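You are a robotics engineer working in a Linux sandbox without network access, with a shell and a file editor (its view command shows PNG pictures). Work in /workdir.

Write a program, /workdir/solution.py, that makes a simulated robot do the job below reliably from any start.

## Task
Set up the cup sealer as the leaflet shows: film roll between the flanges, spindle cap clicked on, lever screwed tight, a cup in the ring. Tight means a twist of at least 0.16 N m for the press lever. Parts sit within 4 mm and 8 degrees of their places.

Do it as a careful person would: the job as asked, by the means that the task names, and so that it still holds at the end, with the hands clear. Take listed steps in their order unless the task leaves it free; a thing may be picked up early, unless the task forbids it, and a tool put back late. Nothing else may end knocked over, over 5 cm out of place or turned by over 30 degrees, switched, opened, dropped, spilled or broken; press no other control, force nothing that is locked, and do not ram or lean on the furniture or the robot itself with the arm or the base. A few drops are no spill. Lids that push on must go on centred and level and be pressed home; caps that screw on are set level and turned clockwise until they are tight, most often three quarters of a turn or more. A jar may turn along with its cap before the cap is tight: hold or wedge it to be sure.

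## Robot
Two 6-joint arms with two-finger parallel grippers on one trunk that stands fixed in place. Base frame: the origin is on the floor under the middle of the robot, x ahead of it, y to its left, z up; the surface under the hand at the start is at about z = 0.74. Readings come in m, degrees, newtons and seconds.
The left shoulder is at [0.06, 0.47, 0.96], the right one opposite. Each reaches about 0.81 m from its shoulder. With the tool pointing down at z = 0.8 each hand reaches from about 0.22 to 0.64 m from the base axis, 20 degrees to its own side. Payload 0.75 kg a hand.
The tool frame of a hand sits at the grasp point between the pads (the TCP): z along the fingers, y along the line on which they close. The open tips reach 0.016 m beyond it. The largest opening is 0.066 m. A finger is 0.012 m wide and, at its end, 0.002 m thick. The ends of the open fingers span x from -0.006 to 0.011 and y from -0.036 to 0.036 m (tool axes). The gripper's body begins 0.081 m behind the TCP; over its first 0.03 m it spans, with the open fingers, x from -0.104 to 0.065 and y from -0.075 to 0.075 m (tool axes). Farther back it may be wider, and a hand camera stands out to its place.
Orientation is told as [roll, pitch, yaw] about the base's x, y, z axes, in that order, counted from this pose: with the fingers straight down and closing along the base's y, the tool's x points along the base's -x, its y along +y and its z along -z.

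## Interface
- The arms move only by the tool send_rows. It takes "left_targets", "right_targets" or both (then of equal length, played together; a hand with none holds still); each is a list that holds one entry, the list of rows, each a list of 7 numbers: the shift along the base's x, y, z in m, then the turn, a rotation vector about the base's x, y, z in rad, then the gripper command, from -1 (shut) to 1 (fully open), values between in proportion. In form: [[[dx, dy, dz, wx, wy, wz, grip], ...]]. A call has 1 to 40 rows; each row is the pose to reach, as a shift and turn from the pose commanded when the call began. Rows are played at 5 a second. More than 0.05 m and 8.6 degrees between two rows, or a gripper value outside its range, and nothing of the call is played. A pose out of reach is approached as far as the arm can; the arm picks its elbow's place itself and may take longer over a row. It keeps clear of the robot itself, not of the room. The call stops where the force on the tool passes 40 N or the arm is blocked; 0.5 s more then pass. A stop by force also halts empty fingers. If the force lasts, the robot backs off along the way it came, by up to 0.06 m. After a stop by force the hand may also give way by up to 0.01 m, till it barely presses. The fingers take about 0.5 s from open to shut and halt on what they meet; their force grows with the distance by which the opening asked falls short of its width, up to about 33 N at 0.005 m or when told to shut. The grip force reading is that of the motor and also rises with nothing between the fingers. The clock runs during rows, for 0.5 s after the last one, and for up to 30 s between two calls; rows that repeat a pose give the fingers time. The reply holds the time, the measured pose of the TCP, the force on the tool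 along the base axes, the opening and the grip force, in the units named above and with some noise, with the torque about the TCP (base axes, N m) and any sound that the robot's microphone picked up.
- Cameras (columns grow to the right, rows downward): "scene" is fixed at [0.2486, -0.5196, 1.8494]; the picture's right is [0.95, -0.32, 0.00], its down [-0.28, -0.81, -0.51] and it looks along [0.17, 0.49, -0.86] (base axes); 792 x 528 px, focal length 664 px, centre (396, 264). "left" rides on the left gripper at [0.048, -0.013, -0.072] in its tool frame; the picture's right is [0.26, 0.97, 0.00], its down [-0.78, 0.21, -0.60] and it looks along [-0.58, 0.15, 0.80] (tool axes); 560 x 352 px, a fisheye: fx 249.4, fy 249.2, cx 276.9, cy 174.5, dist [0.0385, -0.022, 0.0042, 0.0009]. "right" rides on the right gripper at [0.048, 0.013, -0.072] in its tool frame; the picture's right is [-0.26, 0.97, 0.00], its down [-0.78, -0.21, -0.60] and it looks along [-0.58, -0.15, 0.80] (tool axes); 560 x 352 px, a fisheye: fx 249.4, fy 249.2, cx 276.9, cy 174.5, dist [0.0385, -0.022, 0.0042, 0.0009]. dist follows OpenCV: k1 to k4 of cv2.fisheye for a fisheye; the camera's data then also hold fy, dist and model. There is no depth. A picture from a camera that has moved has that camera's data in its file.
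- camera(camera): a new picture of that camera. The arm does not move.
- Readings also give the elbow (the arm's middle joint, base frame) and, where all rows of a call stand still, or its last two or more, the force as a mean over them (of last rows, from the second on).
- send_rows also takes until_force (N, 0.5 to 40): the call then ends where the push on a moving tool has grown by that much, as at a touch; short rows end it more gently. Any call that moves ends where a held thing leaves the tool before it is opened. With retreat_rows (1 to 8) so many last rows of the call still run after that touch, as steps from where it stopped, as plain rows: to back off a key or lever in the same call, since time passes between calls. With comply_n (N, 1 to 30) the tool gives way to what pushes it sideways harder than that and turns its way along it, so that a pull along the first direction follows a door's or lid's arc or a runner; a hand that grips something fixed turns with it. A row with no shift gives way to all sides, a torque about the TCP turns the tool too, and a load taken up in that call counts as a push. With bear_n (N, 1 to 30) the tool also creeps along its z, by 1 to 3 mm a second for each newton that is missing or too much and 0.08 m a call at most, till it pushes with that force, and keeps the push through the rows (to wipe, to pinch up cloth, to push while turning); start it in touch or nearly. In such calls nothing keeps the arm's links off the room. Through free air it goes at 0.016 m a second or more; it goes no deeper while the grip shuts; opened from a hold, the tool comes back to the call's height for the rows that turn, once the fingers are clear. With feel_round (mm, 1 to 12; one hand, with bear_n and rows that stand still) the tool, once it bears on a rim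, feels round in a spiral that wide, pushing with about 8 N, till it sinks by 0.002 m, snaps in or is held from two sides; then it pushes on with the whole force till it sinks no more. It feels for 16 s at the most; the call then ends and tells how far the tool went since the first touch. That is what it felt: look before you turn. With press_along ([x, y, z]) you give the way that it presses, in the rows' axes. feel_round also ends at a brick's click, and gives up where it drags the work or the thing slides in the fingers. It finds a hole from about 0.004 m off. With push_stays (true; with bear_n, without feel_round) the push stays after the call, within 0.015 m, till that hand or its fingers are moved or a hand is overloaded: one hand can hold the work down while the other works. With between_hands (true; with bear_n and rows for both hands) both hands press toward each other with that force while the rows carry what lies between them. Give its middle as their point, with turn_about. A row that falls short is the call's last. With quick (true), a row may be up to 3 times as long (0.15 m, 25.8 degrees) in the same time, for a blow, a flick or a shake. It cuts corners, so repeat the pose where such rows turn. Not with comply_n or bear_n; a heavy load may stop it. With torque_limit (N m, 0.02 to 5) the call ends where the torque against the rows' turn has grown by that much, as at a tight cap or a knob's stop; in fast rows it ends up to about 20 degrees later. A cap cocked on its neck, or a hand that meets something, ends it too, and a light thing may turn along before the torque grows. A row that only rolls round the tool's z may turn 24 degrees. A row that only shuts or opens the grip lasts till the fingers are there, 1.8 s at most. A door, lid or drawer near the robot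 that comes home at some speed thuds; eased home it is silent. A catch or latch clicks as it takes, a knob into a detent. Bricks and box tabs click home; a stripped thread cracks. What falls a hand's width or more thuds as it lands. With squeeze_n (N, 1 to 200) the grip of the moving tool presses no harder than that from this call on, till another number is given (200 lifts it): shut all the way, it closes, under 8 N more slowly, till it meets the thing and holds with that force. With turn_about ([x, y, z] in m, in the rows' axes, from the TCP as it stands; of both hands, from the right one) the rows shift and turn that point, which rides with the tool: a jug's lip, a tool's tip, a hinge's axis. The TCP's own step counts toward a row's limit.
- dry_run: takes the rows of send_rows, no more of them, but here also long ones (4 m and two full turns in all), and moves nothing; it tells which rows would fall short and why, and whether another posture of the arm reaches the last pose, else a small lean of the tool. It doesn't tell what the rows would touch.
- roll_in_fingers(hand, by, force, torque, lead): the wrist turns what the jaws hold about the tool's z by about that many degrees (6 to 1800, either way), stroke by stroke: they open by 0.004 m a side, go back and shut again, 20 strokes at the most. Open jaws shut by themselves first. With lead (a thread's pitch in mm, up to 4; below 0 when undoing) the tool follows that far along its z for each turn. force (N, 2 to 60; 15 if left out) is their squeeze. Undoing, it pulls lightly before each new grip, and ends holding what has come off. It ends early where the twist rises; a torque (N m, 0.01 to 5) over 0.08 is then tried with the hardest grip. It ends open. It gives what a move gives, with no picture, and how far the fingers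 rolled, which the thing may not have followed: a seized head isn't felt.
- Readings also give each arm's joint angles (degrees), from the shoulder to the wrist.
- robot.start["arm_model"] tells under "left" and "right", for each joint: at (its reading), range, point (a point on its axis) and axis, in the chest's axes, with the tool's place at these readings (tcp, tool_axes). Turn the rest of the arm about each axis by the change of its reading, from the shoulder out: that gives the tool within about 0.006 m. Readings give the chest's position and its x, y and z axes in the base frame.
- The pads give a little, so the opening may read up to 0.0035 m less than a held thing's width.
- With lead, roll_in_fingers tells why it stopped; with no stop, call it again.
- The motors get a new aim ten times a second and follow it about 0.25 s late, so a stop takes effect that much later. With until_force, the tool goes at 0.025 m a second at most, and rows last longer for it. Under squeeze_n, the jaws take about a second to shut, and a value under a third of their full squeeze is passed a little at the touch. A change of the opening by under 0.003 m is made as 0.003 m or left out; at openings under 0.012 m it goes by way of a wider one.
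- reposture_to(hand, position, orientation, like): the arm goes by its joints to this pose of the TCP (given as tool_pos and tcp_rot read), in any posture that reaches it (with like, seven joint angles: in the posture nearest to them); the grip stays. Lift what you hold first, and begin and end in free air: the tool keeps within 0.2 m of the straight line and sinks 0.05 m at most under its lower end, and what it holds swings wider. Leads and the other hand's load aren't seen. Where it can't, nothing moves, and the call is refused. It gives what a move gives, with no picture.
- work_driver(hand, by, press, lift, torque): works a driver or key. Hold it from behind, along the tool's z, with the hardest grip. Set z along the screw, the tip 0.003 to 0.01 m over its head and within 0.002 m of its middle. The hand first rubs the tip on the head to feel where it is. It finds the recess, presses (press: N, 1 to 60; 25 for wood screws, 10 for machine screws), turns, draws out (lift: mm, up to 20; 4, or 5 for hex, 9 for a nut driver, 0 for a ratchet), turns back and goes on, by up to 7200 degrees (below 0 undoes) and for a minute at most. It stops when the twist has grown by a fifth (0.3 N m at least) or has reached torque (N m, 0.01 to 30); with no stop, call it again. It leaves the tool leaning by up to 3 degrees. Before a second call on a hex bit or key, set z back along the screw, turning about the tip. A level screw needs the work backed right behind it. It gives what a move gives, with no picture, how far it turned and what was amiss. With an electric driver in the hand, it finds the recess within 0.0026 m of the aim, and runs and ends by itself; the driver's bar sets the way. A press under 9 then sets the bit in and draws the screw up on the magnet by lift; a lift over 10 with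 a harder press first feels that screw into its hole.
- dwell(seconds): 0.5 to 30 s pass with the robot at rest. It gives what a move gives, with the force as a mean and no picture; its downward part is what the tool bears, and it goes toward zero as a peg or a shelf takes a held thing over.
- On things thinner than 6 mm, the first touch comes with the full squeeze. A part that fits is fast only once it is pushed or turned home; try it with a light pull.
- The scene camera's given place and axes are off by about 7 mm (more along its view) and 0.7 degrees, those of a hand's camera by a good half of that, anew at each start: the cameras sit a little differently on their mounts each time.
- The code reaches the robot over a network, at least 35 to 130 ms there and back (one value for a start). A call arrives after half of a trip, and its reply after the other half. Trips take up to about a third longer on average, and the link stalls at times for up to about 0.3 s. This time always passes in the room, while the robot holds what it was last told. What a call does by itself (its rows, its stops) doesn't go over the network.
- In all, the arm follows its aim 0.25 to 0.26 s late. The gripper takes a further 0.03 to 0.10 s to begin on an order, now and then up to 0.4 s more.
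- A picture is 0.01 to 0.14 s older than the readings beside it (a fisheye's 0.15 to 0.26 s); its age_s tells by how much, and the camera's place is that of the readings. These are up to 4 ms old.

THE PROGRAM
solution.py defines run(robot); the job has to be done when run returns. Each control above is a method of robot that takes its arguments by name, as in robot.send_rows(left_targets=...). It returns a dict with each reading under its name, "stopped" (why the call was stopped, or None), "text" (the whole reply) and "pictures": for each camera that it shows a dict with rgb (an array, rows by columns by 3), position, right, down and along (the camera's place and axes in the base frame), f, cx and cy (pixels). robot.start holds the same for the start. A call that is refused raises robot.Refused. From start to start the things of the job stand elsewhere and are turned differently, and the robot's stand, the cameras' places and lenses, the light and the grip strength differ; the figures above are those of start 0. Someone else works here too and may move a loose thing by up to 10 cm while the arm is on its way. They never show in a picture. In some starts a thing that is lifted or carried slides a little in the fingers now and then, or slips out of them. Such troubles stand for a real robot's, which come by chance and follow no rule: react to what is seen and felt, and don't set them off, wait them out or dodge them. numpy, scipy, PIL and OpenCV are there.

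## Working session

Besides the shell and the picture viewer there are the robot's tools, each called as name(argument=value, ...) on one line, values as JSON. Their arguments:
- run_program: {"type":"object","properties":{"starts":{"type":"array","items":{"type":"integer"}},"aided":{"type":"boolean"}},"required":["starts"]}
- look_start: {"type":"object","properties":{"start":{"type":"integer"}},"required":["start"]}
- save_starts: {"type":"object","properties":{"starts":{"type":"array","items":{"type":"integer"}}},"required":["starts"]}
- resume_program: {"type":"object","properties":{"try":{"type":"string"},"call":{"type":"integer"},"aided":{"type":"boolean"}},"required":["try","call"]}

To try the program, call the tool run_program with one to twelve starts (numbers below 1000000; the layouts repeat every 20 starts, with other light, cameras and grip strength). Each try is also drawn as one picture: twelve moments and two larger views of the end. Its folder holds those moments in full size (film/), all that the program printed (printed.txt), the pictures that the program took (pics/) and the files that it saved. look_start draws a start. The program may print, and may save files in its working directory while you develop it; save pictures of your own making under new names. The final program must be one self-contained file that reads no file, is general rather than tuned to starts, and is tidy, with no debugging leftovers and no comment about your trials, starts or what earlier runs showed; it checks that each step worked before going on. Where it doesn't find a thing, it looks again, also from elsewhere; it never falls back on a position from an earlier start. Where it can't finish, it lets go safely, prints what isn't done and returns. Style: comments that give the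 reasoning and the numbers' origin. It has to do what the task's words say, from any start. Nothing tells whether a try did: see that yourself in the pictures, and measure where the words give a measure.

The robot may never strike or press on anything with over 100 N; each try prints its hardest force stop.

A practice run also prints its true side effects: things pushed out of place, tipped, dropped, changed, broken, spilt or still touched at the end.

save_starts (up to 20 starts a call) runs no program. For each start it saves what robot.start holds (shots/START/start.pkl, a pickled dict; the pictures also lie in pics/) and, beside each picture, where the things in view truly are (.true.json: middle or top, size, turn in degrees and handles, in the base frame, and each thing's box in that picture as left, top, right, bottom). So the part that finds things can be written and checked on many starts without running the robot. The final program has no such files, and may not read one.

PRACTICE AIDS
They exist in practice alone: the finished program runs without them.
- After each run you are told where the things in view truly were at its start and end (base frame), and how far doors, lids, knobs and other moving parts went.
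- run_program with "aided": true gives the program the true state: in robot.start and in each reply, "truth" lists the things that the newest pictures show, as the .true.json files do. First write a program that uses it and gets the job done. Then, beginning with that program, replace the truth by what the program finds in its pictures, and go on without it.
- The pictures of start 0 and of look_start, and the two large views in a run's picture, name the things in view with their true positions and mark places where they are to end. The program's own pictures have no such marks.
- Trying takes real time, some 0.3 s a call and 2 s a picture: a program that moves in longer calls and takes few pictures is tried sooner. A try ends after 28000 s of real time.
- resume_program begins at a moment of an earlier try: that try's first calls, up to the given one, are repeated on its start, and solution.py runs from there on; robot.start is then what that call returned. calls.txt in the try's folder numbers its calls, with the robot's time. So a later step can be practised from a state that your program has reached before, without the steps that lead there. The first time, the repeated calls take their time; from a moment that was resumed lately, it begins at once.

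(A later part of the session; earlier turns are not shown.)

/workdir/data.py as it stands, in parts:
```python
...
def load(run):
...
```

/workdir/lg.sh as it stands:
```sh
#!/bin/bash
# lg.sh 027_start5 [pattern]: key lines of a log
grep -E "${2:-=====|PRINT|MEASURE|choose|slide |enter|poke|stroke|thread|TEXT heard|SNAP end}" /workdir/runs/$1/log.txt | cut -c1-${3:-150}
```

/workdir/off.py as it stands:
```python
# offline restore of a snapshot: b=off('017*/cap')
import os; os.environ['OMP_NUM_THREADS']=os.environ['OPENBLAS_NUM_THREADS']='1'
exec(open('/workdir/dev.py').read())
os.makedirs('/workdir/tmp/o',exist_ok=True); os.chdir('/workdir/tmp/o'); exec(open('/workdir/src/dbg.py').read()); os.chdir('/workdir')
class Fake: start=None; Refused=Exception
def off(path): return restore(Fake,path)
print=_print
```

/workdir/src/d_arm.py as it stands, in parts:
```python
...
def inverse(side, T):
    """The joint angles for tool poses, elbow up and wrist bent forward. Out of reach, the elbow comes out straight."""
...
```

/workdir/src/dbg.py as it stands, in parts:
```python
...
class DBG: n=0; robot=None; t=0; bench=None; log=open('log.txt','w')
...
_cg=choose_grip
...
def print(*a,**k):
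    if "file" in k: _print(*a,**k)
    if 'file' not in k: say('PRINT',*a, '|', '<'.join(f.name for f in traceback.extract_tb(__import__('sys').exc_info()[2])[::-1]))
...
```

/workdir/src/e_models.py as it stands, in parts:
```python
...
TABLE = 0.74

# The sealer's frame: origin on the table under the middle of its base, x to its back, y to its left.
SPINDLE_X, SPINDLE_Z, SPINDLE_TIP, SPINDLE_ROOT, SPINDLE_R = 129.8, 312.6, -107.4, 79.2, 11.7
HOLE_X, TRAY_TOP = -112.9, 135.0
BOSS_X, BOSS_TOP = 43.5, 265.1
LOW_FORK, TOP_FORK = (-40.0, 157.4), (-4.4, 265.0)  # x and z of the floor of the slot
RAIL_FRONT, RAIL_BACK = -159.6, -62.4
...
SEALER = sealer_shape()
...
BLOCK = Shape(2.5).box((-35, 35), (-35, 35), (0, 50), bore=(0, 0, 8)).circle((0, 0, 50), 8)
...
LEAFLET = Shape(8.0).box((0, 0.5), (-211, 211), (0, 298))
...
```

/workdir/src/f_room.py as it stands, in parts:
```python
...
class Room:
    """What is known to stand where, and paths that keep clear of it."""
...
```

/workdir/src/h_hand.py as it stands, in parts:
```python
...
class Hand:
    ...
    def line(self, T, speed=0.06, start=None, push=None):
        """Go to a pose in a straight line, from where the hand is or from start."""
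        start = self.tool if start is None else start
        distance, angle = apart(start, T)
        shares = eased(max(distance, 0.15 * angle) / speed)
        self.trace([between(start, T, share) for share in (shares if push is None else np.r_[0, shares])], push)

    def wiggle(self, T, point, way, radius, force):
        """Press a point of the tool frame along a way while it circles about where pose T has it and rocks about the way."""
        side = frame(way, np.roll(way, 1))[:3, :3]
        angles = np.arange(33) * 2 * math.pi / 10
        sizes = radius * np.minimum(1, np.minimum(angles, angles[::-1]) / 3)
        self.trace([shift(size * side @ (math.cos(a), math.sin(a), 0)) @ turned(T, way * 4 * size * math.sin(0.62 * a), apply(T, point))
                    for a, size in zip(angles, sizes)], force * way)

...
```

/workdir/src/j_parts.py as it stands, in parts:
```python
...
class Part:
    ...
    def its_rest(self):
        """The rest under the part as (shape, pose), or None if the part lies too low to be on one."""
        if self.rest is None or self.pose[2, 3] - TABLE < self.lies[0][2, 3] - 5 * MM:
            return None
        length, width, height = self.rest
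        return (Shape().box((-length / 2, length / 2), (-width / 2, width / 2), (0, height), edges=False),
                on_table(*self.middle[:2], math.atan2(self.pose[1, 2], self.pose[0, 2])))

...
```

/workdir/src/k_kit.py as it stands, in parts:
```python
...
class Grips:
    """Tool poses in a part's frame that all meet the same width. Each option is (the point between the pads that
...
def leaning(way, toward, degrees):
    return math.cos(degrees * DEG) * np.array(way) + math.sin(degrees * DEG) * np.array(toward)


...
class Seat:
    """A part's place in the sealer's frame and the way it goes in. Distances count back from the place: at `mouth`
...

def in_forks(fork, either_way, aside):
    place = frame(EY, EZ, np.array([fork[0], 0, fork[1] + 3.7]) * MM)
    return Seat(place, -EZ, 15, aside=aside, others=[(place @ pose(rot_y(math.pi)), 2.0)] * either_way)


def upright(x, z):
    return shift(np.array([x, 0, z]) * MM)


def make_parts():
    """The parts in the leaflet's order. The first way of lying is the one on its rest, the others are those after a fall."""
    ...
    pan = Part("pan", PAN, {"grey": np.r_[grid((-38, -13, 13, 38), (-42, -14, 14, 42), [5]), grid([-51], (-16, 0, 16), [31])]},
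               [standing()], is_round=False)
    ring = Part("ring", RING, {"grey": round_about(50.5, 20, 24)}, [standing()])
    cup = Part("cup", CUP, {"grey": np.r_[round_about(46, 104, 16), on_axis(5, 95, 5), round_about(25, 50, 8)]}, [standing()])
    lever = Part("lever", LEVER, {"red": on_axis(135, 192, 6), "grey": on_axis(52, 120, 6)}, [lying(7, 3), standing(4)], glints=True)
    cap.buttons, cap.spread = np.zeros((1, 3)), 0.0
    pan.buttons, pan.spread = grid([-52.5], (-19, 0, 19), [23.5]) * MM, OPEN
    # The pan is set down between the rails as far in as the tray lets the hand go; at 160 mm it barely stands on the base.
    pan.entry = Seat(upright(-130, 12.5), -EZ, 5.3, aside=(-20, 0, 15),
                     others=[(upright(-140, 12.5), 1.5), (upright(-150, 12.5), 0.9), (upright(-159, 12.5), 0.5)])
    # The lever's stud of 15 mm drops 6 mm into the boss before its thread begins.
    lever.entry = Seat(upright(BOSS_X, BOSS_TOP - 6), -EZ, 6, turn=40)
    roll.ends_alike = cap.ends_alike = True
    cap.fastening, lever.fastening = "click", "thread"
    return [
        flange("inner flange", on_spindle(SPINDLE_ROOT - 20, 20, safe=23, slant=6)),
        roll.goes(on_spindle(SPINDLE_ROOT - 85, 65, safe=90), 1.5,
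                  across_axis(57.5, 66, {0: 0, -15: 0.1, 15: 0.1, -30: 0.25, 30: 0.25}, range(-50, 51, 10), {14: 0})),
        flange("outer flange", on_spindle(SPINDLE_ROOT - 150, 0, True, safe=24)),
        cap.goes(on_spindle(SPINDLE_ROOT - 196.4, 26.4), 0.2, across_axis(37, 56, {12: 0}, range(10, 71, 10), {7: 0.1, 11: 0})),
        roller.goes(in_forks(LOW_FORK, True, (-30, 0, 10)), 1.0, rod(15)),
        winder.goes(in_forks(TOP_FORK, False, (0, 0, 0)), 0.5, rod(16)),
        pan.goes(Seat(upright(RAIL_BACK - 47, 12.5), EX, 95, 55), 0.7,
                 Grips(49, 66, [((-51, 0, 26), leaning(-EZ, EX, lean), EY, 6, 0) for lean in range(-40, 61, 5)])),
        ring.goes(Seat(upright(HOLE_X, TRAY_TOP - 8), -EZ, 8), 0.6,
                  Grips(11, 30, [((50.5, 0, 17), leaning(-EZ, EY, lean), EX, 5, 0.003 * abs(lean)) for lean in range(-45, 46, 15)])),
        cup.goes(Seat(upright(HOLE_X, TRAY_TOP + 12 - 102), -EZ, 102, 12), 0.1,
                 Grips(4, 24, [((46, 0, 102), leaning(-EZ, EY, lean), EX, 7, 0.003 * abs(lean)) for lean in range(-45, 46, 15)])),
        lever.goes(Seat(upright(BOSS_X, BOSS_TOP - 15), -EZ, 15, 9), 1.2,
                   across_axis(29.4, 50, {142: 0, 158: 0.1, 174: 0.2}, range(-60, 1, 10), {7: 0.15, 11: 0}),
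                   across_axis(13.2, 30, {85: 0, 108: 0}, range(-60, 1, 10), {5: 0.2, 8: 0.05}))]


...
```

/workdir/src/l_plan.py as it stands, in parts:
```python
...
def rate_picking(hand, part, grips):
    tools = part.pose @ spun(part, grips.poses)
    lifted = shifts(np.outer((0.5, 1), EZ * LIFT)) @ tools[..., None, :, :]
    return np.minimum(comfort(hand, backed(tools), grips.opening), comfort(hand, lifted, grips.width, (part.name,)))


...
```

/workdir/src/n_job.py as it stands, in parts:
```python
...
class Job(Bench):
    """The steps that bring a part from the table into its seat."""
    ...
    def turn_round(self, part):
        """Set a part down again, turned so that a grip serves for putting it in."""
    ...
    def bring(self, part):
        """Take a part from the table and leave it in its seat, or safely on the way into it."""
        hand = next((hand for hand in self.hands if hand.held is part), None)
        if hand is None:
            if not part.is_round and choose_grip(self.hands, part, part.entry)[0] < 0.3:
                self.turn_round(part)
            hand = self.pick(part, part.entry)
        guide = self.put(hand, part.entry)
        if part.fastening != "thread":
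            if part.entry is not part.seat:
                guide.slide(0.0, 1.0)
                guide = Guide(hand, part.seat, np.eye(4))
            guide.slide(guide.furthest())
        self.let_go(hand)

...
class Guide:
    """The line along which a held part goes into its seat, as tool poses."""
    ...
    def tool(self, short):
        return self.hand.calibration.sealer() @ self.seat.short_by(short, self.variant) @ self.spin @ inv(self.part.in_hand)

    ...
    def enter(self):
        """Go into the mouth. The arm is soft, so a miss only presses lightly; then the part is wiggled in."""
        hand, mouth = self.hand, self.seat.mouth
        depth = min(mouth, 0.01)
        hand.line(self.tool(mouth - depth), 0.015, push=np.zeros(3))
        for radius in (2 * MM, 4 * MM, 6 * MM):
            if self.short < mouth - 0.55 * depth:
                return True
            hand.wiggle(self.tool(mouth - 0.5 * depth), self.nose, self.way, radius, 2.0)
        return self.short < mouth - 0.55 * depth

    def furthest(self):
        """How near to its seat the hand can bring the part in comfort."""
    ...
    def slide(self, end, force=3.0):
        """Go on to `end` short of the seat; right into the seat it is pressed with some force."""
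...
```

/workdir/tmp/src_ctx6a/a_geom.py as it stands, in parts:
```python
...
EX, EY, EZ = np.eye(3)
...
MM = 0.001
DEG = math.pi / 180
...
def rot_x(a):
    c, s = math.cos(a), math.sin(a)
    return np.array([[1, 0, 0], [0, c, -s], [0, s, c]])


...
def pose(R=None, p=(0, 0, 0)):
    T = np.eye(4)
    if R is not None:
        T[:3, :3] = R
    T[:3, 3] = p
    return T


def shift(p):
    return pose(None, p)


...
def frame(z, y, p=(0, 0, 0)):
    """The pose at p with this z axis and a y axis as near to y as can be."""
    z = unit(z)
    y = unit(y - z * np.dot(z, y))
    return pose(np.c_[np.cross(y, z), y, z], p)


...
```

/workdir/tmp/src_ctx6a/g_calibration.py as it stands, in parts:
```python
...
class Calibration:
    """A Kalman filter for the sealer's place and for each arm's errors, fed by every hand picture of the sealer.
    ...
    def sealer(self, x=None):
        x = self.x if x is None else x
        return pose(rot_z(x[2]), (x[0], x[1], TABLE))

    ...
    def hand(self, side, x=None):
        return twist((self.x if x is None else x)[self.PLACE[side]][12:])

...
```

```bash
cd /workdir && cp -r src tmp/src_ctx7a && python3 - <<'E'
import re
def sub(f,a,b,n=1):
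    s=open(f).read(); assert s.count(a)>=1,(f,a); open(f,'w').write(s.replace(a,b) if n==0 else s.replace(a,b,n))
sub('src/g_calibration.py','(x[0], x[1], TABLE))','(x[0], x[1], TABLE + SEALER_RISE * MM))')
sub('src/e_models.py',"""# The sealer's frame: origin on the table under the middle of its base, x to its back, y to its left.
""","""# The sealer's frame: origin under the middle of its base, x to its back, y to its left.
SEALER_RISE = 1.7  # of that origin over the table
""")
sub('src/k_kit.py',"""def in_forks(fork, either_way, aside):
    place = frame(EY, EZ, np.array([fork[0], 0, fork[1] + 3.7]) * MM)
""","""def in_forks(fork, height, either_way, aside):
    place = frame(EY, EZ, np.array([fork[0], 0, fork[1] + height]) * MM)
""")
sub('src/k_kit.py','in_forks(LOW_FORK, True,','in_forks(LOW_FORK, 5.7, True,')
sub('src/k_kit.py','in_forks(TOP_FORK, False,','in_forks(TOP_FORK, 4.6, False,')
sub('src/k_kit.py','upright(HOLE_X, TRAY_TOP - 8)','upright(HOLE_X, TRAY_TOP - 6.3)')
sub('src/k_kit.py','upright(HOLE_X, TRAY_TOP + 12 - 102)','upright(HOLE_X, TRAY_TOP + 14.2 - 102)')
sub('src/k_kit.py','upright(BOSS_X, BOSS_TOP - 15)','upright(BOSS_X, BOSS_TOP - 16.5)')
sub('src/k_kit.py','upright(BOSS_X, BOSS_TOP - 6)','upright(BOSS_X, BOSS_TOP - 7.5)')
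E
ls runs | tail -12; cat dev.py; ./lg.sh 027_start0 | tail -22; ./lg.sh 027_start3 | tail -30
```

```text
023_start4
024_start4
025_start4
026_start4
027_start0
027_start1
027_start10
027_start12
027_start3
027_start5
027_start7
027_start9
# dev helpers: loads src modules into this namespace
import pickle,json,sys,os,time,glob
for f in ['head']+sorted(os.path.basename(p)[:-3] for p in glob.glob('/workdir/src/[a-z]_*.py')):
    exec(compile(open(f'/workdir/src/{f}.py').read(),f'/workdir/src/{f}.py','exec'))
from PIL import Image, ImageDraw
from mont import mont
np.set_printoptions(precision=4,suppress=True,linewidth=170)
def overlay(view,items,scale=2,crop=None,flip=True,ignore=()):
    im=cv2.resize(view.rgb,None,fx=scale,fy=scale,interpolation=cv2.INTER_CUBIC).copy()
    cols=[(0,255,0),(255,0,255),(0,255,255),(255,255,0),(255,60,60),(80,120,255)]
    allp=[]
    for i,(shape,M) in enumerate(items):
        o=Outline(view,shape,M,ignore); allp.append(o.pixels)
        for p in o.pixels:
            q=(p+.5)*scale-.5
            cv2.circle(im,(int(q[0]*16),int(q[1]*16)),12,cols[i%6],-1,cv2.LINE_AA,4)
    I=Image.fromarray(im)
    if crop=='auto':
        p=np.concatenate(allp)
        if len(p): c=(p.min(0)+p.max(0))/2; w=max((p.max(0)-p.min(0)).max()/2+12,30); crop=(c[0]-w,c[1]-w,c[0]+w,c[1]+w)
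        else: crop=None
    if crop is not None: I=I.crop([int(c*scale) for c in crop])
    return I.rotate(180) if flip and view.dist is not None else I
 358.1 choose pan 0.07 left 0 p [-51.   0.  36.] z [ 0.  0. -1.]
 358.1 choose pan 0.55 left 0 p [-51.9   0.   36. ] z [ 0.1  0.  -1. ]
 358.1 choose pan 0.57 left 0 p [-51.9   0.   36. ] z [ 0.1  0.  -1. ]
 358.1 choose pan 0.56 left 0 p [-51.9   0.   36. ] z [ 0.1  0.  -1. ]
 358.1 choose pan 0.57 left 0 p [-51.9   0.   36. ] z [ 0.1  0.  -1. ]
 358.1 choose pan 0.47 left 0 p [-51.   0.  36.] z [ 0.  0. -1.]
 358.1 choose pan 0.43 left 0 p [-51.   0.  36.] z [ 0.  0. -1.]
 358.1 choose pan 0.40 left 0 p [-51.   0.  36.] z [ 0.  0. -1.]
 358.1 choose pan 0.47 left 0 p [-51.   0.  36.] z [ 0.  0. -1.]
 358.1 choose pan 0.53 left 0 p [-51.9   0.   36. ] z [ 0.1  0.  -1. ]
 358.1 choose pan 0.57 left 0 p [-51.9   0.   36. ] z [ 0.1  0.  -1. ]
 358.1 choose pan 0.59 left 0 p [-51.9   0.   36. ] z [ 0.1  0.  -1. ]
 358.1 choose pan 0.57 left 0 p [-51.9   0.   36. ] z [ 0.1  0.  -1. ]
 358.1 choose pan 0.55 left 0 p [-51.9   0.   36. ] z [ 0.1  0.  -1. ]
 358.1 choose pan 0.47 left 0 p [-51.   0.  36.] z [ 0.  0. -1.]
 358.1 choose pan 0.43 left 0 p [-51.   0.  36.] z [ 0.  0. -1.]
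 358.1 choose pan 0.47 left 0 p [-51.   0.  36.] z [ 0.  0. -1.]
 358.1 choose pan 0.47 left 0 p [-51.   0.  36.] z [ 0.  0. -1.]
 358.1 choose pan 0.57 left 0 p [-51.9   0.   36. ] z [ 0.1  0.  -1. ]
 358.1 choose pan 0.58 left 0 p [-51.9   0.   36. ] z [ 0.1  0.  -1. ]
 358.1 PRINT pan: no grip serves for the pan | pick<turn_round<bring<install
 358.1 PRINT FAILED giving up on the pan | install<install<rest_from
 446.7  enter False depth -2.4
 509.8  enter False depth -3.6
 512.2 PRINT pan: the pan doesn't go in | put<bring<install
 512.2 PRINT pan: held like this, the pan can't be put in | put<bring<install
 535.6  enter True depth 0.7
 537.2  slide to 0.0: short 1.3
 547.4 MEASURE pan short 50.9 aside 375.2 tilt 22.4
 547.4 choose pan 0.49 left 0 p [-51.   0.  36.] z [ 0.  0. -1.]
 547.4 choose pan 0.49 left 0 p [-51.   0.  36.] z [ 0.  0. -1.]
 549.6 choose pan 0.53 left 0 p [-51.9   0.   36. ] z [ 0.1  0.  -1. ]
 616.8  enter True depth 12.3
 618.4  slide to 0.0: short -6.5
 627.9  slide to 48.0: short 41.9
 639.0 MEASURE pan short 36.6 aside 4.7 tilt 4.9
 639.0 poke pan right merit 1.07 rating 1.07 short 37 end 0 [ 0.3  0.4 -0.8] [ 0.5  0.5 -0.7]
 639.0 poke pan left merit 1.12 rating 1.12 short 37 end 0 [ 0.5  0.1 -0.9] [ 0.8  0.  -0.6]
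 671.7 MEASURE pan short -4.7 aside 11.1 tilt 8.8
 671.7 poke pan right merit 1.14 rating 1.14 short 1 end 0 [ 0.6  0.2 -0.7] [ 0.7  0.3 -0.6]
 671.7 poke pan left merit 1.16 rating 1.16 short 1 end 0 [ 0.8  0.3 -0.6] [ 0.8  0.3 -0.6]
 703.3 MEASURE pan short -9.5 aside 10.2 tilt 9.2
 703.3 PRINT pan: the pan has not stayed in its place | finish<install
 722.5 MEASURE pan short -9.1 aside 4.8 tilt 8.3
 722.5 PRINT pan: no grip serves for the pan, however it lies | turn_round<bring<install
 734.9 MEASURE pan short -10.0 aside 8.4 tilt 8.3
 734.9 PRINT pan: no grip serves for the pan, however it lies | turn_round<bring<install
 743.6 MEASURE pan short -10.2 aside 8.9 tilt 8.3
 743.6 PRINT pan: no grip serves for the pan, however it lies | turn_round<bring<install
 755.9 MEASURE pan short -10.0 aside 8.9 tilt 8.3
 755.9 PRINT pan: no grip serves for the pan, however it lies | turn_round<bring<install
 755.9 PRINT FAILED giving up on the pan | install<install<rest_from
```

```bash
cd /workdir && python3 - <<'E'
import json,glob
d=json.load(open(sorted(glob.glob('shots/0/pics/*scene*.true.json'))[0]))
print(type(d)); 
for t in (d if isinstance(d,list) else d.get('things',d)): print(t)
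E
```

```text
<class 'dict'>
{'name': 'orange flange', 'centre': [0.523, -0.117, 0.788], 'size': [0.088, 0.088, 0.02], 'yaw': 100.0, 'tilt': 92, 'foot_top_z': [0.743, 0.832], 'box': [445, 329, 489, 362]}
{'name': 'orange flange', 'centre': [0.538, -0.198, 0.788], 'size': [0.088, 0.088, 0.02], 'yaw': 100.0, 'tilt': 92, 'foot_top_z': [0.743, 0.832], 'box': [465, 361, 510, 392]}
{'name': 'film roll', 'centre': [0.317, -0.122, 0.776], 'size': [0.057, 0.057, 0.13], 'yaw': 180.0, 'tilt': 90, 'foot_top_z': [0.747, 0.805], 'box': [328, 341, 381, 425]}
{'name': 'steel roller', 'centre': [0.639, 0.268, 0.766], 'size': [0.016, 0.016, 0.182], 'yaw': 47.0, 'tilt': 90, 'foot_top_z': [0.758, 0.774]}
{'name': 'blue winder', 'centre': [0.543, 0.315, 0.766], 'size': [0.03, 0.03, 0.2], 'yaw': 86.0, 'tilt': 90, 'foot_top_z': [0.751, 0.781], 'box': [383, 130, 394, 150]}
{'name': 'drip pan', 'centre': [0.302, 0.485, 0.756], 'size': [0.1, 0.099, 0.032], 'yaw': 94.0, 'tilt': 0, 'foot_top_z': [0.74, 0.772], 'box': [245, 118, 295, 165]}
{'name': 'cup ring', 'centre': [0.308, 0.321, 0.75], 'size': [0.112, 0.112, 0.02], 'yaw': -87.0, 'tilt': 0, 'foot_top_z': [0.74, 0.76]}
{'name': 'plastic cup', 'centre': [0.44, 0.289, 0.792], 'size': [0.096, 0.096, 0.105], 'yaw': -103.0, 'tilt': 0, 'foot_top_z': [0.74, 0.845], 'box': [327, 144, 373, 193]}
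{'name': 'spindle cap', 'centre': [0.388, -0.287, 0.768], 'size': [0.038, 0.038, 0.027], 'yaw': -72.0, 'tilt': 89, 'foot_top_z': [0.748, 0.787], 'box': [412, 448, 439, 475]}
{'name': 'press lever', 'centre': [0.436, 0.479, 0.844], 'size': [0.03, 0.03, 0.2], 'yaw': -91.0, 'tilt': 0, 'foot_top_z': [0.744, 0.944], 'box': [313, 59, 330, 119]}
{'name': 'roll rest', 'centre': [0.317, -0.122, 0.746], 'size': [0.1, 0.056, 0.012], 'yaw': -91.0, 'tilt': 0, 'foot_top_z': [0.74, 0.752]}
```

```bash
cd /workdir && awk '/===== pan/{f=1} f' runs/027_start3/log.txt | grep -v "^.*choose pan" | head -75 | cut -c1-190
```

```text
 290.1 ===== pan
 298.3   travel l [ 10.  22. 112. -12.  66. 163.] err [-0.   0.2  0.   0.1 -0.  -0.2]
 298.3   fit f011 fit<close_fit share 0.77 support 103 z [-0.6 -0.  -0.4 -0.3 -0.1  0.1] sealer -
 305.6   travel l [  1.  -6. 146.   2.  40.  22.] err [-0.  -0.4 -0.   0.1 -0.2  0. ]
 305.6   fit f012 fit<close_fit share 0.74 support 193 z [ 0.   0.2  0.2  0.2 -0.1 -0.4] sealer - -
 308.1   line l err [-2.2 -0.3 -1.9] F [-0.6  0.9 -2.5] q [  1.   1. 147.   2.  32.  23.]
 309.9   settle 0.9 [0.5 0.5 2.5]
 312.7   line l err [-2.  -0.1 -0.3] F [-1.6  0.3 -1.2] q [  1.   8. 148.   2.  25.  23.]
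 314.1   settle 0.6 [ 0.5  0.  -0.2]
 315.9   grip 49.5 force 23.0
 319.1   line l err [ 2.2 -0.4  1.6] F [-0.6 -0.5 -1.4] q [  1.  -6. 146.   1.  40.  23.]
 319.1   fit f013 check_hold<pick share 0.75 support 112 z [-0.7 -0.  -0.4 -0.7  0.5  0.2] sealer -
 328.1   travel l [ 61.  23. 103.   1.  53.  61.] err [ 0.1 -0.1  0.1  0.   0.  -0.1]
 335.5   travel r [ 44.  33.  93.  56.  51. -94.] err [-0.2  0.2 -0.3 -0.1  0.1 -0.1]
 342.0   travel r [  29.   60.   33.   46.   90. -148.] err [-0.  -0.5  0.5 -0.1  0.  -0.1]
 351.5   travel r [  0. -24.  96.   0. 108.   0.] err [ 0.2  0.2 -0.2 -0.2  0.1  0.5]
 351.5   fit f014 check_hold<watch share 0.76 support 254 z [ 0.7 -0.1  0.1  0.6  0.4 -0.8] sealer 0.78/85 0.75/350 0.73/248
 354.2   line l err [ 0.3  0.5 -0.5] F [ 0.   0.7 -1.4] q [ 59.  27. 100.   0.  53.  59.]
 356.6   line l err [-0.5  1.4 -0.8] F [-1.5  1.9 -2.3] q [ 59.  29. 101.   0.  50.  59.]
 358.0   settle 0.5 [-0.1  0.6 -0.7]
 360.6   line l err [-0.4 -1.4  2.6] F [-0.6  1.3  0.3] q [ 59.  30. 101.   0.  48.  59.]
 368.4   wiggle 0.002 2.0 [-0.3 -1.9 -0.2] F [-1.9  1.5  8.3]
 376.3   wiggle 0.004 2.0 [-0.  -1.1 -0.2] F [-0.8  1.4  2.2]
 384.1   wiggle 0.006 2.0 [ 1.5 -1.8 -0.3] F [ 0.3 -2.2  2.5]
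 384.1  enter False depth 2.6
 386.7   line l err [-0.1 -1.   0.1] F [ 1.3 -2.4 -2. ] q [ 59.  27. 100.   0.  53.  59.]
 394.4   travel r [ 42.  37.  89.  56.  52. -95.] err [-0.1  0.2 -0.3  0.1 -0.1 -0.1]
 403.6   travel r [ 88.  40.  62. -33.  83.  20.] err [-0.  -0.1 -0.   0.2 -0.  -0.4]
 414.4   travel r [  0. -24.  96.   0. 108.   0.] err [-0.  -0.1  0.2  0.  -0.  -0. ]
 414.4   fit f015 check_hold<watch share 0.75 support 258 z [ 0.4 -2.4  0.4  0.4  0.2 -0.1] sealer 0.74/57 0.74/359 0.67/201
 416.9   line l err [-4.5 -2.2  0.5] F [-5.3  2.8 -7.1] q [57. 30. 96.  8. 59. 53.]
 419.3   line l err [ 1.   1.2 -0.8] F [-2.8  2.1 -1.8] q [56. 32. 97.  7. 56. 53.]
 420.7   settle 0.7 [ 0.4  0.8 -0.3]
 423.3   line l err [ 1.  -2.1  7.4] F [-7.9  6.5  2. ] q [56. 32. 97.  7. 55. 53.]
 431.1   wiggle 0.002 2.0 [ 0.8 -2.7  4.8] F [-5.2  4.5  7.8]
 438.9   wiggle 0.004 2.0 [ 0.6 -2.4  4.9] F [-5.6  4.5 11.7]
 446.7   wiggle 0.006 2.0 [ 0.8 -4.   4.6] F [-1.8  0.2  8.2]
 446.7  enter False depth -2.4
 449.1   line l err [-1.4  1.1 -6.1] F [-2.3  1.6 -5.8] q [56. 30. 96.  7. 59. 53.]
 456.6   travel r [ 43.  38.  89.  57.  51. -96.] err [ 0.1  0.   0.  -0.1 -0.   0.2]
 466.8   travel r [ 80.  24.  88. -18.  48.  65.] err [-0.1  0.2 -0.1  0.2 -0.1 -0.3]
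 476.7   travel r [  0. -24.  96.   0. 108.   0.] err [-0.  -0.4  0.2 -0.1 -0.1 -0. ]
 476.7   fit f016 check_hold<watch share 0.75 support 265 z [ 0.3 -0.3 -0.1 -0.  -0.1 -0.1] sealer 0.79/77 0.72/336 0.67/198
 478.3   line l err [-4.1 -0.  -1.9] F [-7.6  5.9 -9.2] q [56. 30. 95.  8. 61. 53.]
 480.6   line l err [-0.2 -1.1  2.3] F [-1.8 -0.8 -1.1] q [56. 32. 96.  8. 58. 52.]
 483.5   settle 0.7 [-0.  -0.3  2.3]
 486.3   line l err [-0.3 -2.   8.4] F [-8.   6.4 11. ] q [56. 33. 96.  8. 57. 52.]
 494.1   wiggle 0.002 2.0 [ 0.2 -4.4  5.8] F [-6.2  3.6  9.2]
 502.0   wiggle 0.004 2.0 [ 0.  -3.5  5.9] F [-7.7  4.8 11.6]
 509.8   wiggle 0.006 2.0 [-0.  -4.8  5.8] F [-6.3  2.6  7.5]
 509.8  enter False depth -3.6
 512.2   line l err [-1.1  0.9 -6.5] F [ 1.4 -3.8 -5.5] q [56. 31. 95.  8. 60. 53.]
 512.2 PRINT pan: the pan doesn't go in | put<bring<install
 512.2 PRINT pan: held like this, the pan can't be put in | put<bring<install
 521.2   travel l [ -1.   7. 142.   5.  40.  19.] err [-0.6  0.3 -0.2 -0.1  0.2 -0.6]
 521.2   fit f017 check_hold<watch share 0.77 support 116 z [-0.6  0.1  0.  -0.2  0.2  0.5] sealer -
 523.8   line l err [ 1.1 -0.2  0. ] F [ 0.7 -0.1 -3.8] q [ -1.  11. 142.   6.  36.  17.]
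 525.3   settle 1.0 [1.  0.  0.2]
 527.8   line l err [-0.6 -0.2  0.3] F [-0.4  0.4 -2.6] q [ -1.  12. 143.   6.  34.  17.]
 535.6   wiggle 0.002 2.0 [-1.1 -0.2 -0.6] F [-0.4 -0.1 -0.8]
 535.6  enter True depth 0.7
 537.2   line l err [0.8 0.4 0.9] F [ 1.6  0.3 -0.7] q [ -1.  11. 143.   6.  34.  16.]
 537.2  slide to 0.0: short 1.3
 538.6   grip 61.6 force 0.0
 541.6   line l err [0.5 0.4 1.7] F [-0.9  0.2 -0.5] q [ -2.  -0. 139.   4.  49.  18.]
 547.4   travel l [-11.   8. 127.  15.  50. 119.] err [ 0.   0.4  0.1  0.1  0.  -0. ]
 547.4   fit f018 fit<measure share 0.80 support 228 z [-0.1  0.3 -0.1 -0.1 -0.5 -0.3] sealer - -
 547.4 MEASURE pan short 50.9 aside 375.2 tilt 22.4
 549.6   travel l [-11.   8. 128.  15.  50. 119.] err [ 0.  -0.4  0.1 -0.1 -0.1  0.1]
 549.6   fit f019 fit<close_fit share 0.81 support 116 z [ 0.4  1.  -0.1 -0.4 -0.1 -0.5] sealer -
 555.2   travel l [  4.  -7. 147.  -2.  39.  29.] err [ 0.1 -0.4 -0.1 -0.1  0.   0.1]
 555.2   fit f020 fit<close_fit share 0.76 support 208 z [ 0.  -0.8  0.2  0.2  0.1  0.7] sealer - -
 557.8   line l err [-2.6  0.9 -2.4] F [-0.4  0.1 -1.6] q [  4.  -1. 150.  -4.  29.  31.]
 559.6   settle 0.4 [-0.2 -0.3  1.4]
 562.4   line l err [-1.5 -0.2 -1.2] F [ 0.5 -0.4 -1.5] q [  4.   7. 150.  -5.  21.  32.]
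```

```bash
cd /workdir && for s in 5 7 9 12; do ./lg.sh 027_start$s "MEASURE pan|poke pan"; echo; done; ls runs/027_start5 | head -50; ls start0 start0/pics; tail -30 runs/027_start5/printed.txt | cut -c1-200
```

```text
 506.8 MEASURE pan short 13.8 aside 0.9 tilt 1.5
 506.8 poke pan right merit 1.07 rating 1.07 short 14 end 0 [ 0.5  0.1 -0.9] [ 0.7  0.1 -0.7]
 506.8 poke pan left merit 1.12 rating 1.12 short 14 end 0 [ 0.5 -0.1 -0.9] [ 0.7 -0.1 -0.7]
 539.8 MEASURE pan short 0.8 aside 0.6 tilt 1.5

 437.7 MEASURE pan short 21.6 aside 1.8 tilt 1.0
 437.7 poke pan right merit 1.11 rating 1.11 short 22 end 0 [ 0.4  0.1 -0.9] [ 0.7  0.1 -0.7]
 437.7 poke pan left merit 1.12 rating 1.12 short 22 end 0 [ 0.5 -0.  -0.9] [ 0.8  0.1 -0.6]
 497.8 MEASURE pan short 1.5 aside 2.0 tilt 3.5
 504.8 MEASURE pan short 1.0 aside 1.6 tilt 4.0

 382.8 MEASURE pan short 9.8 aside 1.2 tilt 0.8
 382.8 poke pan right merit 0.95 rating 0.95 short 10 end 0 [-0.1  0.9 -0.4] [ 0.   0.9 -0.4]
 382.8 poke pan left merit 0.99 rating 0.99 short 10 end 0 [-0.  -0.9 -0.3] [ 0.2 -0.9 -0.3]
 422.0 MEASURE pan short 1.2 aside 1.4 tilt 0.4

 534.3 MEASURE pan short 33.0 aside 418.1 tilt 12.8
 580.1 MEASURE pan short 35.5 aside 417.8 tilt 12.4
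 809.5 MEASURE pan short 38.1 aside 416.9 tilt 12.3
 894.7 MEASURE pan short 36.3 aside 0.5 tilt 1.6
 894.7 poke pan right merit 1.10 rating 1.10 short 36 end 0 [ 0.3  0.4 -0.8] [ 0.6  0.4 -0.7]
 894.7 poke pan left merit 1.10 rating 1.10 short 36 end 0 [ 0.3 -0.1 -0.9] [ 0.8  0.  -0.6]
 933.5 MEASURE pan short 1.2 aside 0.3 tilt 1.7

calls.txt
cup.pkl
end.pkl
f001.jpg
f002.jpg
f003.jpg
f004.jpg
f005.jpg
f006.jpg
f007.jpg
f008.jpg
f009.jpg
f010.jpg
f011.jpg
f012.jpg
f013.jpg
f014.jpg
f015.jpg
f016.jpg
f017.jpg
f018.jpg
f019.jpg
f020.jpg
f021.jpg
f022.jpg
f023.jpg
f024.jpg
f025.jpg
f026.jpg
f027.jpg
f028.jpg
f029.jpg
f030.jpg
f031.jpg
f032.jpg
f033.jpg
f034.jpg
f035.jpg
f036.jpg
f037.jpg
f038.jpg
f039.jpg
f040.jpg
f041.jpg
f042.jpg
film
film.png
lever.pkl
log.txt
pan.pkl
start0:
pics

start0/pics:
000_left.json
000_left.png
000_right.json
000_right.png
000_scene.json
000_scene.png
winder: no free path for the left arm
pan: the pan is not where it was
```

View /workdir/runs/027_start5/film.png

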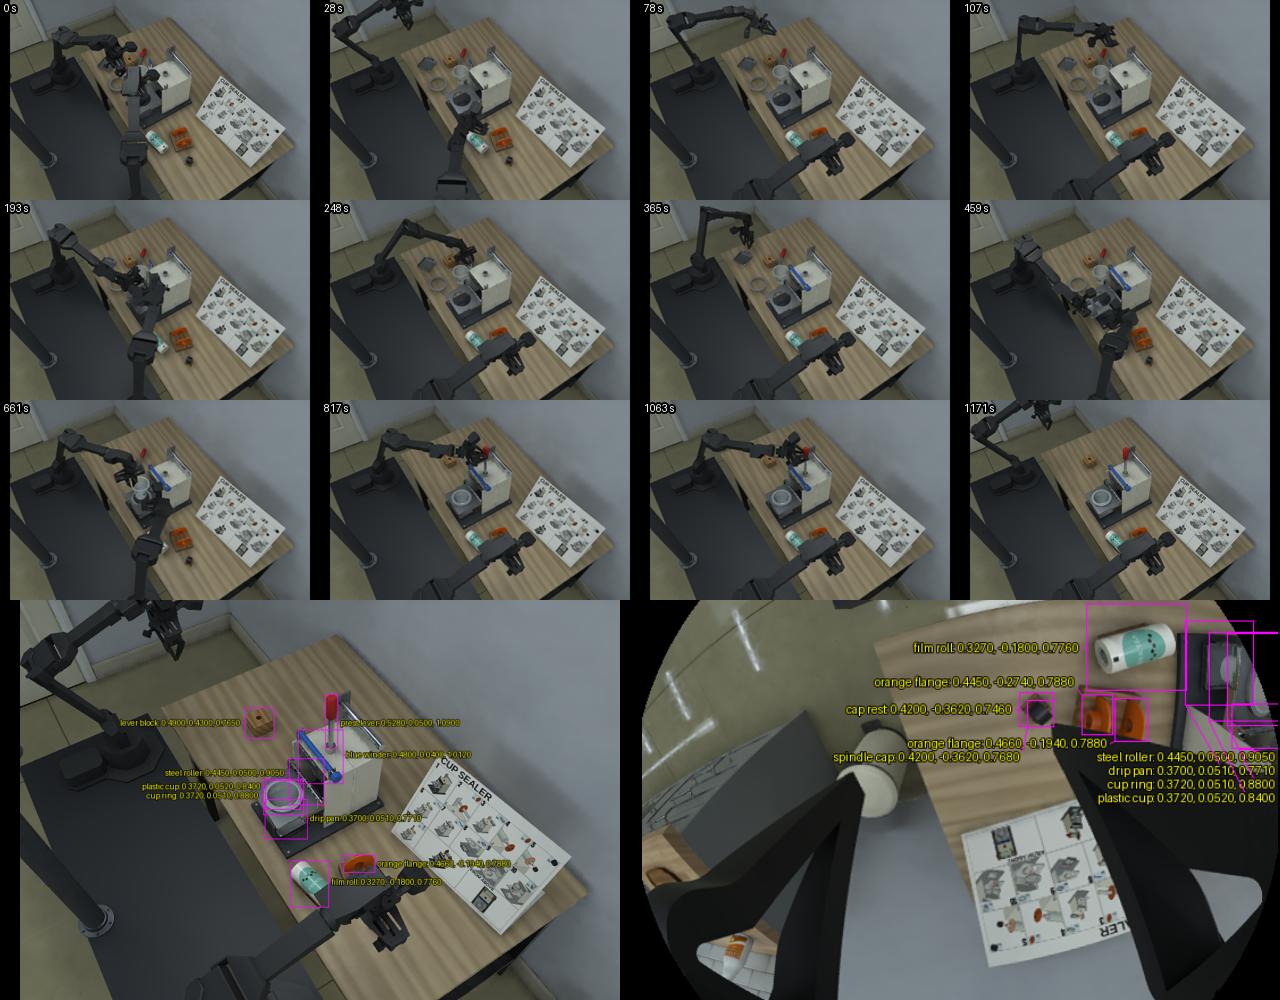

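```bash
cd /workdir && python3 - <<'E'
def sub(f,a,b,n=1):
    s=open(f).read(); assert s.count(a)>=1,(f,a); open(f,'w').write(s.replace(a,b) if n==0 else s.replace(a,b,n))
sub('src/k_kit.py',"""    pan.entry = Seat(upright(-130, 12.5), -EZ, 5.3, aside=(-20, 0, 15),
                     others=[(upright(-140, 12.5), 1.5), (upright(-150, 12.5), 0.9), (upright(-159, 12.5), 0.5)])""",
"""    # It is kept just above the base, as it would tip over the base's edge if its tab were pressed down.
    pan.entry = Seat(upright(-130, 14), -EZ, 0, aside=(-20, 0, 15),
                     others=[(upright(-140, 14), 1.5), (upright(-150, 14), 0.9), (upright(-159, 14), 0.5)])""")
sub('src/k_kit.py',"Seat(upright(RAIL_BACK - 47, 12.5), EX, 95, 55)","Seat(upright(RAIL_BACK - 48.5, 13.3), EX, 95, 55)")
sub('src/n_job.py',"""        depth = min(mouth, 0.01)
        hand.line(self.tool(mouth - depth), 0.015, push=np.zeros(3))
        for radius in (2 * MM, 4 * MM, 6 * MM):
            if self.short < mouth - 0.55 * depth:
                return True
            hand.wiggle(self.tool(mouth - 0.5 * depth), self.nose, self.way, radius, 2.0)
        return self.short < mouth - 0.55 * depth
""","""        depth = min(mouth, 0.01)
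        hand.line(self.tool(mouth - depth), 0.015, push=np.zeros(3))
        for radius in (2 * MM, 4 * MM, 6 * MM, None):
            if mouth == 0 or self.short < mouth - 0.55 * depth:
                return True
            if radius:
                hand.wiggle(self.tool(mouth - 0.6 * depth), self.nose, self.way, radius, 2.0)
        return False
""")
sub('src/n_job.py',"""                guide.slide(0.0, 1.0)
                guide = Guide(hand, part.seat, np.eye(4))""","""                guide = Guide(hand, part.seat, np.eye(4))""")
E
cat > t.py <<'E'
exec(open('off.py').read())
b=off('027_start0/pan'); DBG.on=False
p=b.P['pan']; print(p.pose[:3,3], math.atan2(p.pose[1,0],p.pose[0,0])/DEG)
for n,(s,T) in b.room.things.items(): print(n,(T[:3,3]*1000).round())
for h in b.hands:
    r=rate_picking(h,p,p.grips[0]); print(h.side,r.round(2).reshape(-1,2).T)
print(_cg(b.hands,p,p.entry)[0])
E
python3 t.py
```

```text
[0.3 0.5 0.7] -175.7749356125042
furniture [0. 0. 0.]
sealer [434. 101. 740.]
leaflet [ 652. -234.  740.]
right hand [ 280. -470. 1150.]
right forearm [  -7. -470. 1258.]
right upper arm [  60. -470.  960.]
left hand [ 352.   74. 1049.]
left forearm [ 107.  341. 1233.]
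left upper arm [ 60. 470. 960.]
inner flange [ 522. -124.  787.]
inner flange rest [ 521. -114.  740.]
film roll [ 315. -121.  775.]
film roll rest [ 315. -121.  740.]
outer flange [ 534. -186.  787.]
outer flange rest [ 536. -196.  740.]
cap [ 390. -296.  767.]
cap rest [ 386. -283.  740.]
roller [392. 102. 903.]
roller rest [629. 259. 740.]
winder [ 429.  102. 1010.]
winder rest [540. 318. 740.]
pan [296. 487. 737.]
ring [305. 323. 742.]
cup [437. 291. 741.]
lever [435. 482. 744.]
block [432. 480. 739.]
right [[-1.5 -1.4 -1.4 -1.3 -1.3 -1.2 -1.2 -1.2 -1.2 -1.2 -1.2 -1.2 -1.3 -1.3 -1.4 -1.4 -1.5 -1.5 -1.6 -1.7 -1.8]
 [-1.5 -1.4 -1.4 -1.3 -1.3 -1.2 -1.2 -1.2 -1.2 -1.2 -1.2 -1.2 -1.3 -1.3 -1.4 -1.4 -1.5 -1.5 -1.6 -1.7 -1.8]]
left [[-1.4 -1.3 -1.3 -1.  -1.  -0.6 -1.7 -2.7 -3.4 -3.1 -2.3 -2.8 -2.7 -3.3 -3.5 -3.3 -4.  -3.8 -3.  -1.9 -2.1]
 [-1.4 -1.4 -1.3 -1.  -1.  -1.1 -1.1 -1.1 -1.1 -1.1 -1.1 -1.1 -1.1 -1.1 -1.1 -1.1 -1.1 -1.1 -1.2 -1.2 -1.2]]
-9
```

```bash
cd /workdir && cat plantest.py; grep -h "  grip " runs/027_start*/log.txt | awk '{print int($3+0.5), int($5/5)*5}' | sort -n | uniq -c | head -20
```

```text
from dev import *
P=pickle.load(open('tmp/poses.pkl','rb'))
class FH:
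    def __init__(s,side,room,cal): s.side,s.room,s.calibration=side,room,cal
    def posture(s,T): return inverse(s.side,T)
def setup(s):
    p=P[s]; S=p['sealer']; cal=Calibration(S[0,3],S[1,3],math.atan2(S[1,0],S[0,0])); room=Room()
    room.things['sealer']=(SEALER,S); room.things['leaflet']=(LEAFLET,p['leaflet']); room.things['block']=(BLOCK,p['block'])
    parts=make_parts(); p=dict(p)
    if p['inner flange'][1,2]<0: p['inner flange'],p['outer flange']=p['outer flange'],p['inner flange']
    for q in parts:
        q.pose=p[q.name].copy()
        if q.name in('film roll','cap') and q.pose[1,2]<0:
            m=np.mean(q.shape.bounds,axis=0); q.pose=q.pose@shift(m)@pose(rot_x(math.pi))@shift(-m)
        if q.name not in('lever',): q.pose[2,3]=TABLE+q.lies[0][2,3]
        room.things[q.name]=(q.shape,q.pose)
        if q.its_rest(): room.things[q.name+' rest']=q.its_rest()
    return parts,room,cal,[FH(x,room,cal) for x in('left','right')]
if __name__=='__main__':
  for s in map(int,sys.argv[1:]):
    parts,room,cal,hands=setup(s); out=[]; t=time.time()
    for q in parts:
        try:
            r,h,g,G,info=choose_grip(hands,q); out.append('%s %s%d %.1f/%.1f/%.2f'%(q.name[:4],h.side[0],q.grips.index(g),*info))
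        except Trouble as e: out.append(q.name[:4]+' ---------')
        room.things[q.name]=(q.shape,cal.sealer()@q.seat.place)
    print('%2d'%s,' |'.join(out),'%.0fs'%(time.time()-t),flush=True)
      1 5 30
      3 6 30
      3 9 30
      1 11 30
      2 12 30
      1 13 30
      1 14 20
      1 14 25
      2 14 30
      1 15 20
      2 15 25
     10 15 30
      1 17 0
      3 18 0
      1 22 0
      3 23 0
      2 24 0
     10 27 0
      6 28 0
      1 28 30
```

```bash
cd /workdir && python3 - <<'E'
def sub(f,a,b,n=1):
    s=open(f).read(); assert s.count(a)>=1,(f,a); open(f,'w').write(s.replace(a,b) if n==0 else s.replace(a,b,n))
sub('src/k_kit.py',"""                 Grips(49, 66, [((-51, 0, 26), leaning(-EZ, EX, lean), EY, 6, 0) for lean in range(-40, 61, 5)])),""",
"""                 Grips(49, 66, [((-51, 0, 26), leaning(-EZ, EX, lean), EY, 6, 0) for lean in range(-40, 61, 5)]),
                 Grips(2.6, 22, [(point, leaning(-EZ, np.cross(EZ, across), lean), across, 6, 0.25) for lean in range(-45, 46, 15)
                                 for point, across in (((-51, 0, 26), EX), ((45, 0, 12), EX), ((0, -48, 12), EY), ((0, 48, 12), EY))])),""")
E
cat > plantest.py <<'E'
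exec(open('off.py').read())
P=pickle.load(open('tmp/poses.pkl','rb'))
class FH:
    def __init__(s,side,room,cal): s.side,s.room,s.calibration=side,room,cal
    def posture(s,T): return inverse(s.side,T)
def setup(s):
    p=P[s]; S=p['sealer']; cal=Calibration(S[0,3],S[1,3],math.atan2(S[1,0],S[0,0])); room=Room()
    room.things['sealer']=(SEALER,cal.sealer()); room.things['leaflet']=(LEAFLET,p['leaflet']); room.things['block']=(BLOCK,p['block'])
    parts=make_parts(); p=dict(p)
    if p['inner flange'][1,2]<0: p['inner flange'],p['outer flange']=p['outer flange'],p['inner flange']
    for q in parts:
        q.pose=p[q.name].copy()
        if q.name in('film roll','cap') and q.pose[1,2]<0:
            m=np.mean(q.shape.bounds,axis=0); q.pose=q.pose@shift(m)@pose(rot_x(math.pi))@shift(-m)
        if q.name not in('lever',): q.pose[2,3]=TABLE+q.lies[0][2,3]
        room.things[q.name]=(q.shape,q.pose)
        if q.its_rest(): room.things[q.name+' rest']=q.its_rest()
    b=Job.__new__(Job); b.room,b.calibration,b.parts=room,cal,parts; b.hands=[FH(x,room,cal) for x in('right','left')]
    return b
if __name__=='__main__':
  only=sys.argv[1].split(',')
  for s in map(int,sys.argv[2:]):
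    b=setup(s); out=[]; t=time.time()
    for q in b.parts:
        if only==['all'] or q.name in only:
            r,h,g,G=_cg(b.hands,q,q.entry)
            out.append('%s %s%d %.2f'%(q.name[:4],h.side[0],q.grips.index(g),r) if h else q.name[:4]+' ------')
            if q.name=='pan' and h: out[-1]+=' p %s z %s yaw %.0f'%(G[:3,3]*1000,G[:3,2],math.atan2(q.pose[1,0],q.pose[0,0])/DEG)
            if q.name=='pan' and r<0.3:
                def pick(part,seat):
                    r,h,g,G=_cg(b.hands,part,seat); out.append('TURN %.2f worths %s'%(r,np.round(seat.worths,2))+(' p %s z %s'%(G[:3,3]*1000,G[:3,2]) if h else ''))
                b.pick=pick; b.set_down=lambda *a:0
                try: b.turn_round(q)
                except Trouble as e: out.append(str(e))
        b.room.things[q.name]=(q.shape,b.calibration.sealer()@q.seat.place)
    print('%2d'%s,' |'.join(out),'%.0fs'%(time.time()-t),flush=True)
E
nproc; free -g | head -2; for k in 0 1 2 3; do python3 plantest.py pan $(seq $k 4 19) > tmp/pt$k.txt 2>&1 & done; wait; cat tmp/pt?.txt | sort -n
```

```text
2
               total        used        free      shared  buff/cache   available
Mem:               3           0           3           0           0           3
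 0 pan ------ |TURN 0.43 worths [2.  0.6 0.6 0.6 0.6 0.6 0.5 0.5 0.5 0.5 0.5 0.5] p [ -2.6 -48.   21.7] z [ 0.3  0.  -1. ] 10s
 1 pan l0 0.46 p [-51.   0.  36.] z [ 0.  0. -1.] yaw 37 0s
 2 pan l0 0.93 p [-56.    0.   34.7] z [ 0.5  0.  -0.9] yaw 49 1s
 3 pan l0 0.47 p [-51.   0.  36.] z [ 0.  0. -1.] yaw 24 0s
 4 pan l0 1.13 p [-54.4   0.   35.4] z [ 0.3  0.  -0.9] yaw -56 0s
 5 pan l0 0.46 p [-51.   0.  36.] z [ 0.  0. -1.] yaw -151 0s
 6 pan l0 1.00 p [-52.7   0.   35.8] z [ 0.2  0.  -1. ] yaw 147 1s
 7 pan l0 1.14 p [-54.4   0.   35.4] z [ 0.3  0.  -0.9] yaw -82 1s
 8 pan l0 1.13 p [-54.4   0.   35.4] z [ 0.3  0.  -0.9] yaw 43 0s
 9 pan l0 1.13 p [-54.4   0.   35.4] z [ 0.3  0.  -0.9] yaw -93 1s
10 pan l0 0.46 p [-51.   0.  36.] z [ 0.  0. -1.] yaw -18 0s
11 pan l0 1.14 p [-54.4   0.   35.4] z [ 0.3  0.  -0.9] yaw -65 1s
12 pan l0 0.47 p [-51.   0.  36.] z [ 0.  0. -1.] yaw -13 0s
13 pan l0 1.13 p [-54.4   0.   35.4] z [ 0.3  0.  -0.9] yaw 93 1s
14 pan l0 0.57 p [-51.9   0.   36. ] z [ 0.1  0.  -1. ] yaw 22 0s
15 pan ------ |TURN 1.16 worths [2.  1.  1.  1.  0.9 0.9 0.9 0.9 0.9 0.9 0.9 0.9] p [-54.4   0.   35.4] z [ 0.3  0.  -0.9] 15s
16 pan l0 1.14 p [-54.4   0.   35.4] z [ 0.3  0.  -0.9] yaw -75 0s
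17 pan l0 1.11 p [-55.2   0.   35.1] z [ 0.4  0.  -0.9] yaw 79 1s
18 pan l0 1.12 p [-54.4   0.   35.4] z [ 0.3  0.  -0.9] yaw 97 1s
19 pan l0 1.14 p [-54.4   0.   35.4] z [ 0.3  0.  -0.9] yaw 132 0s
```

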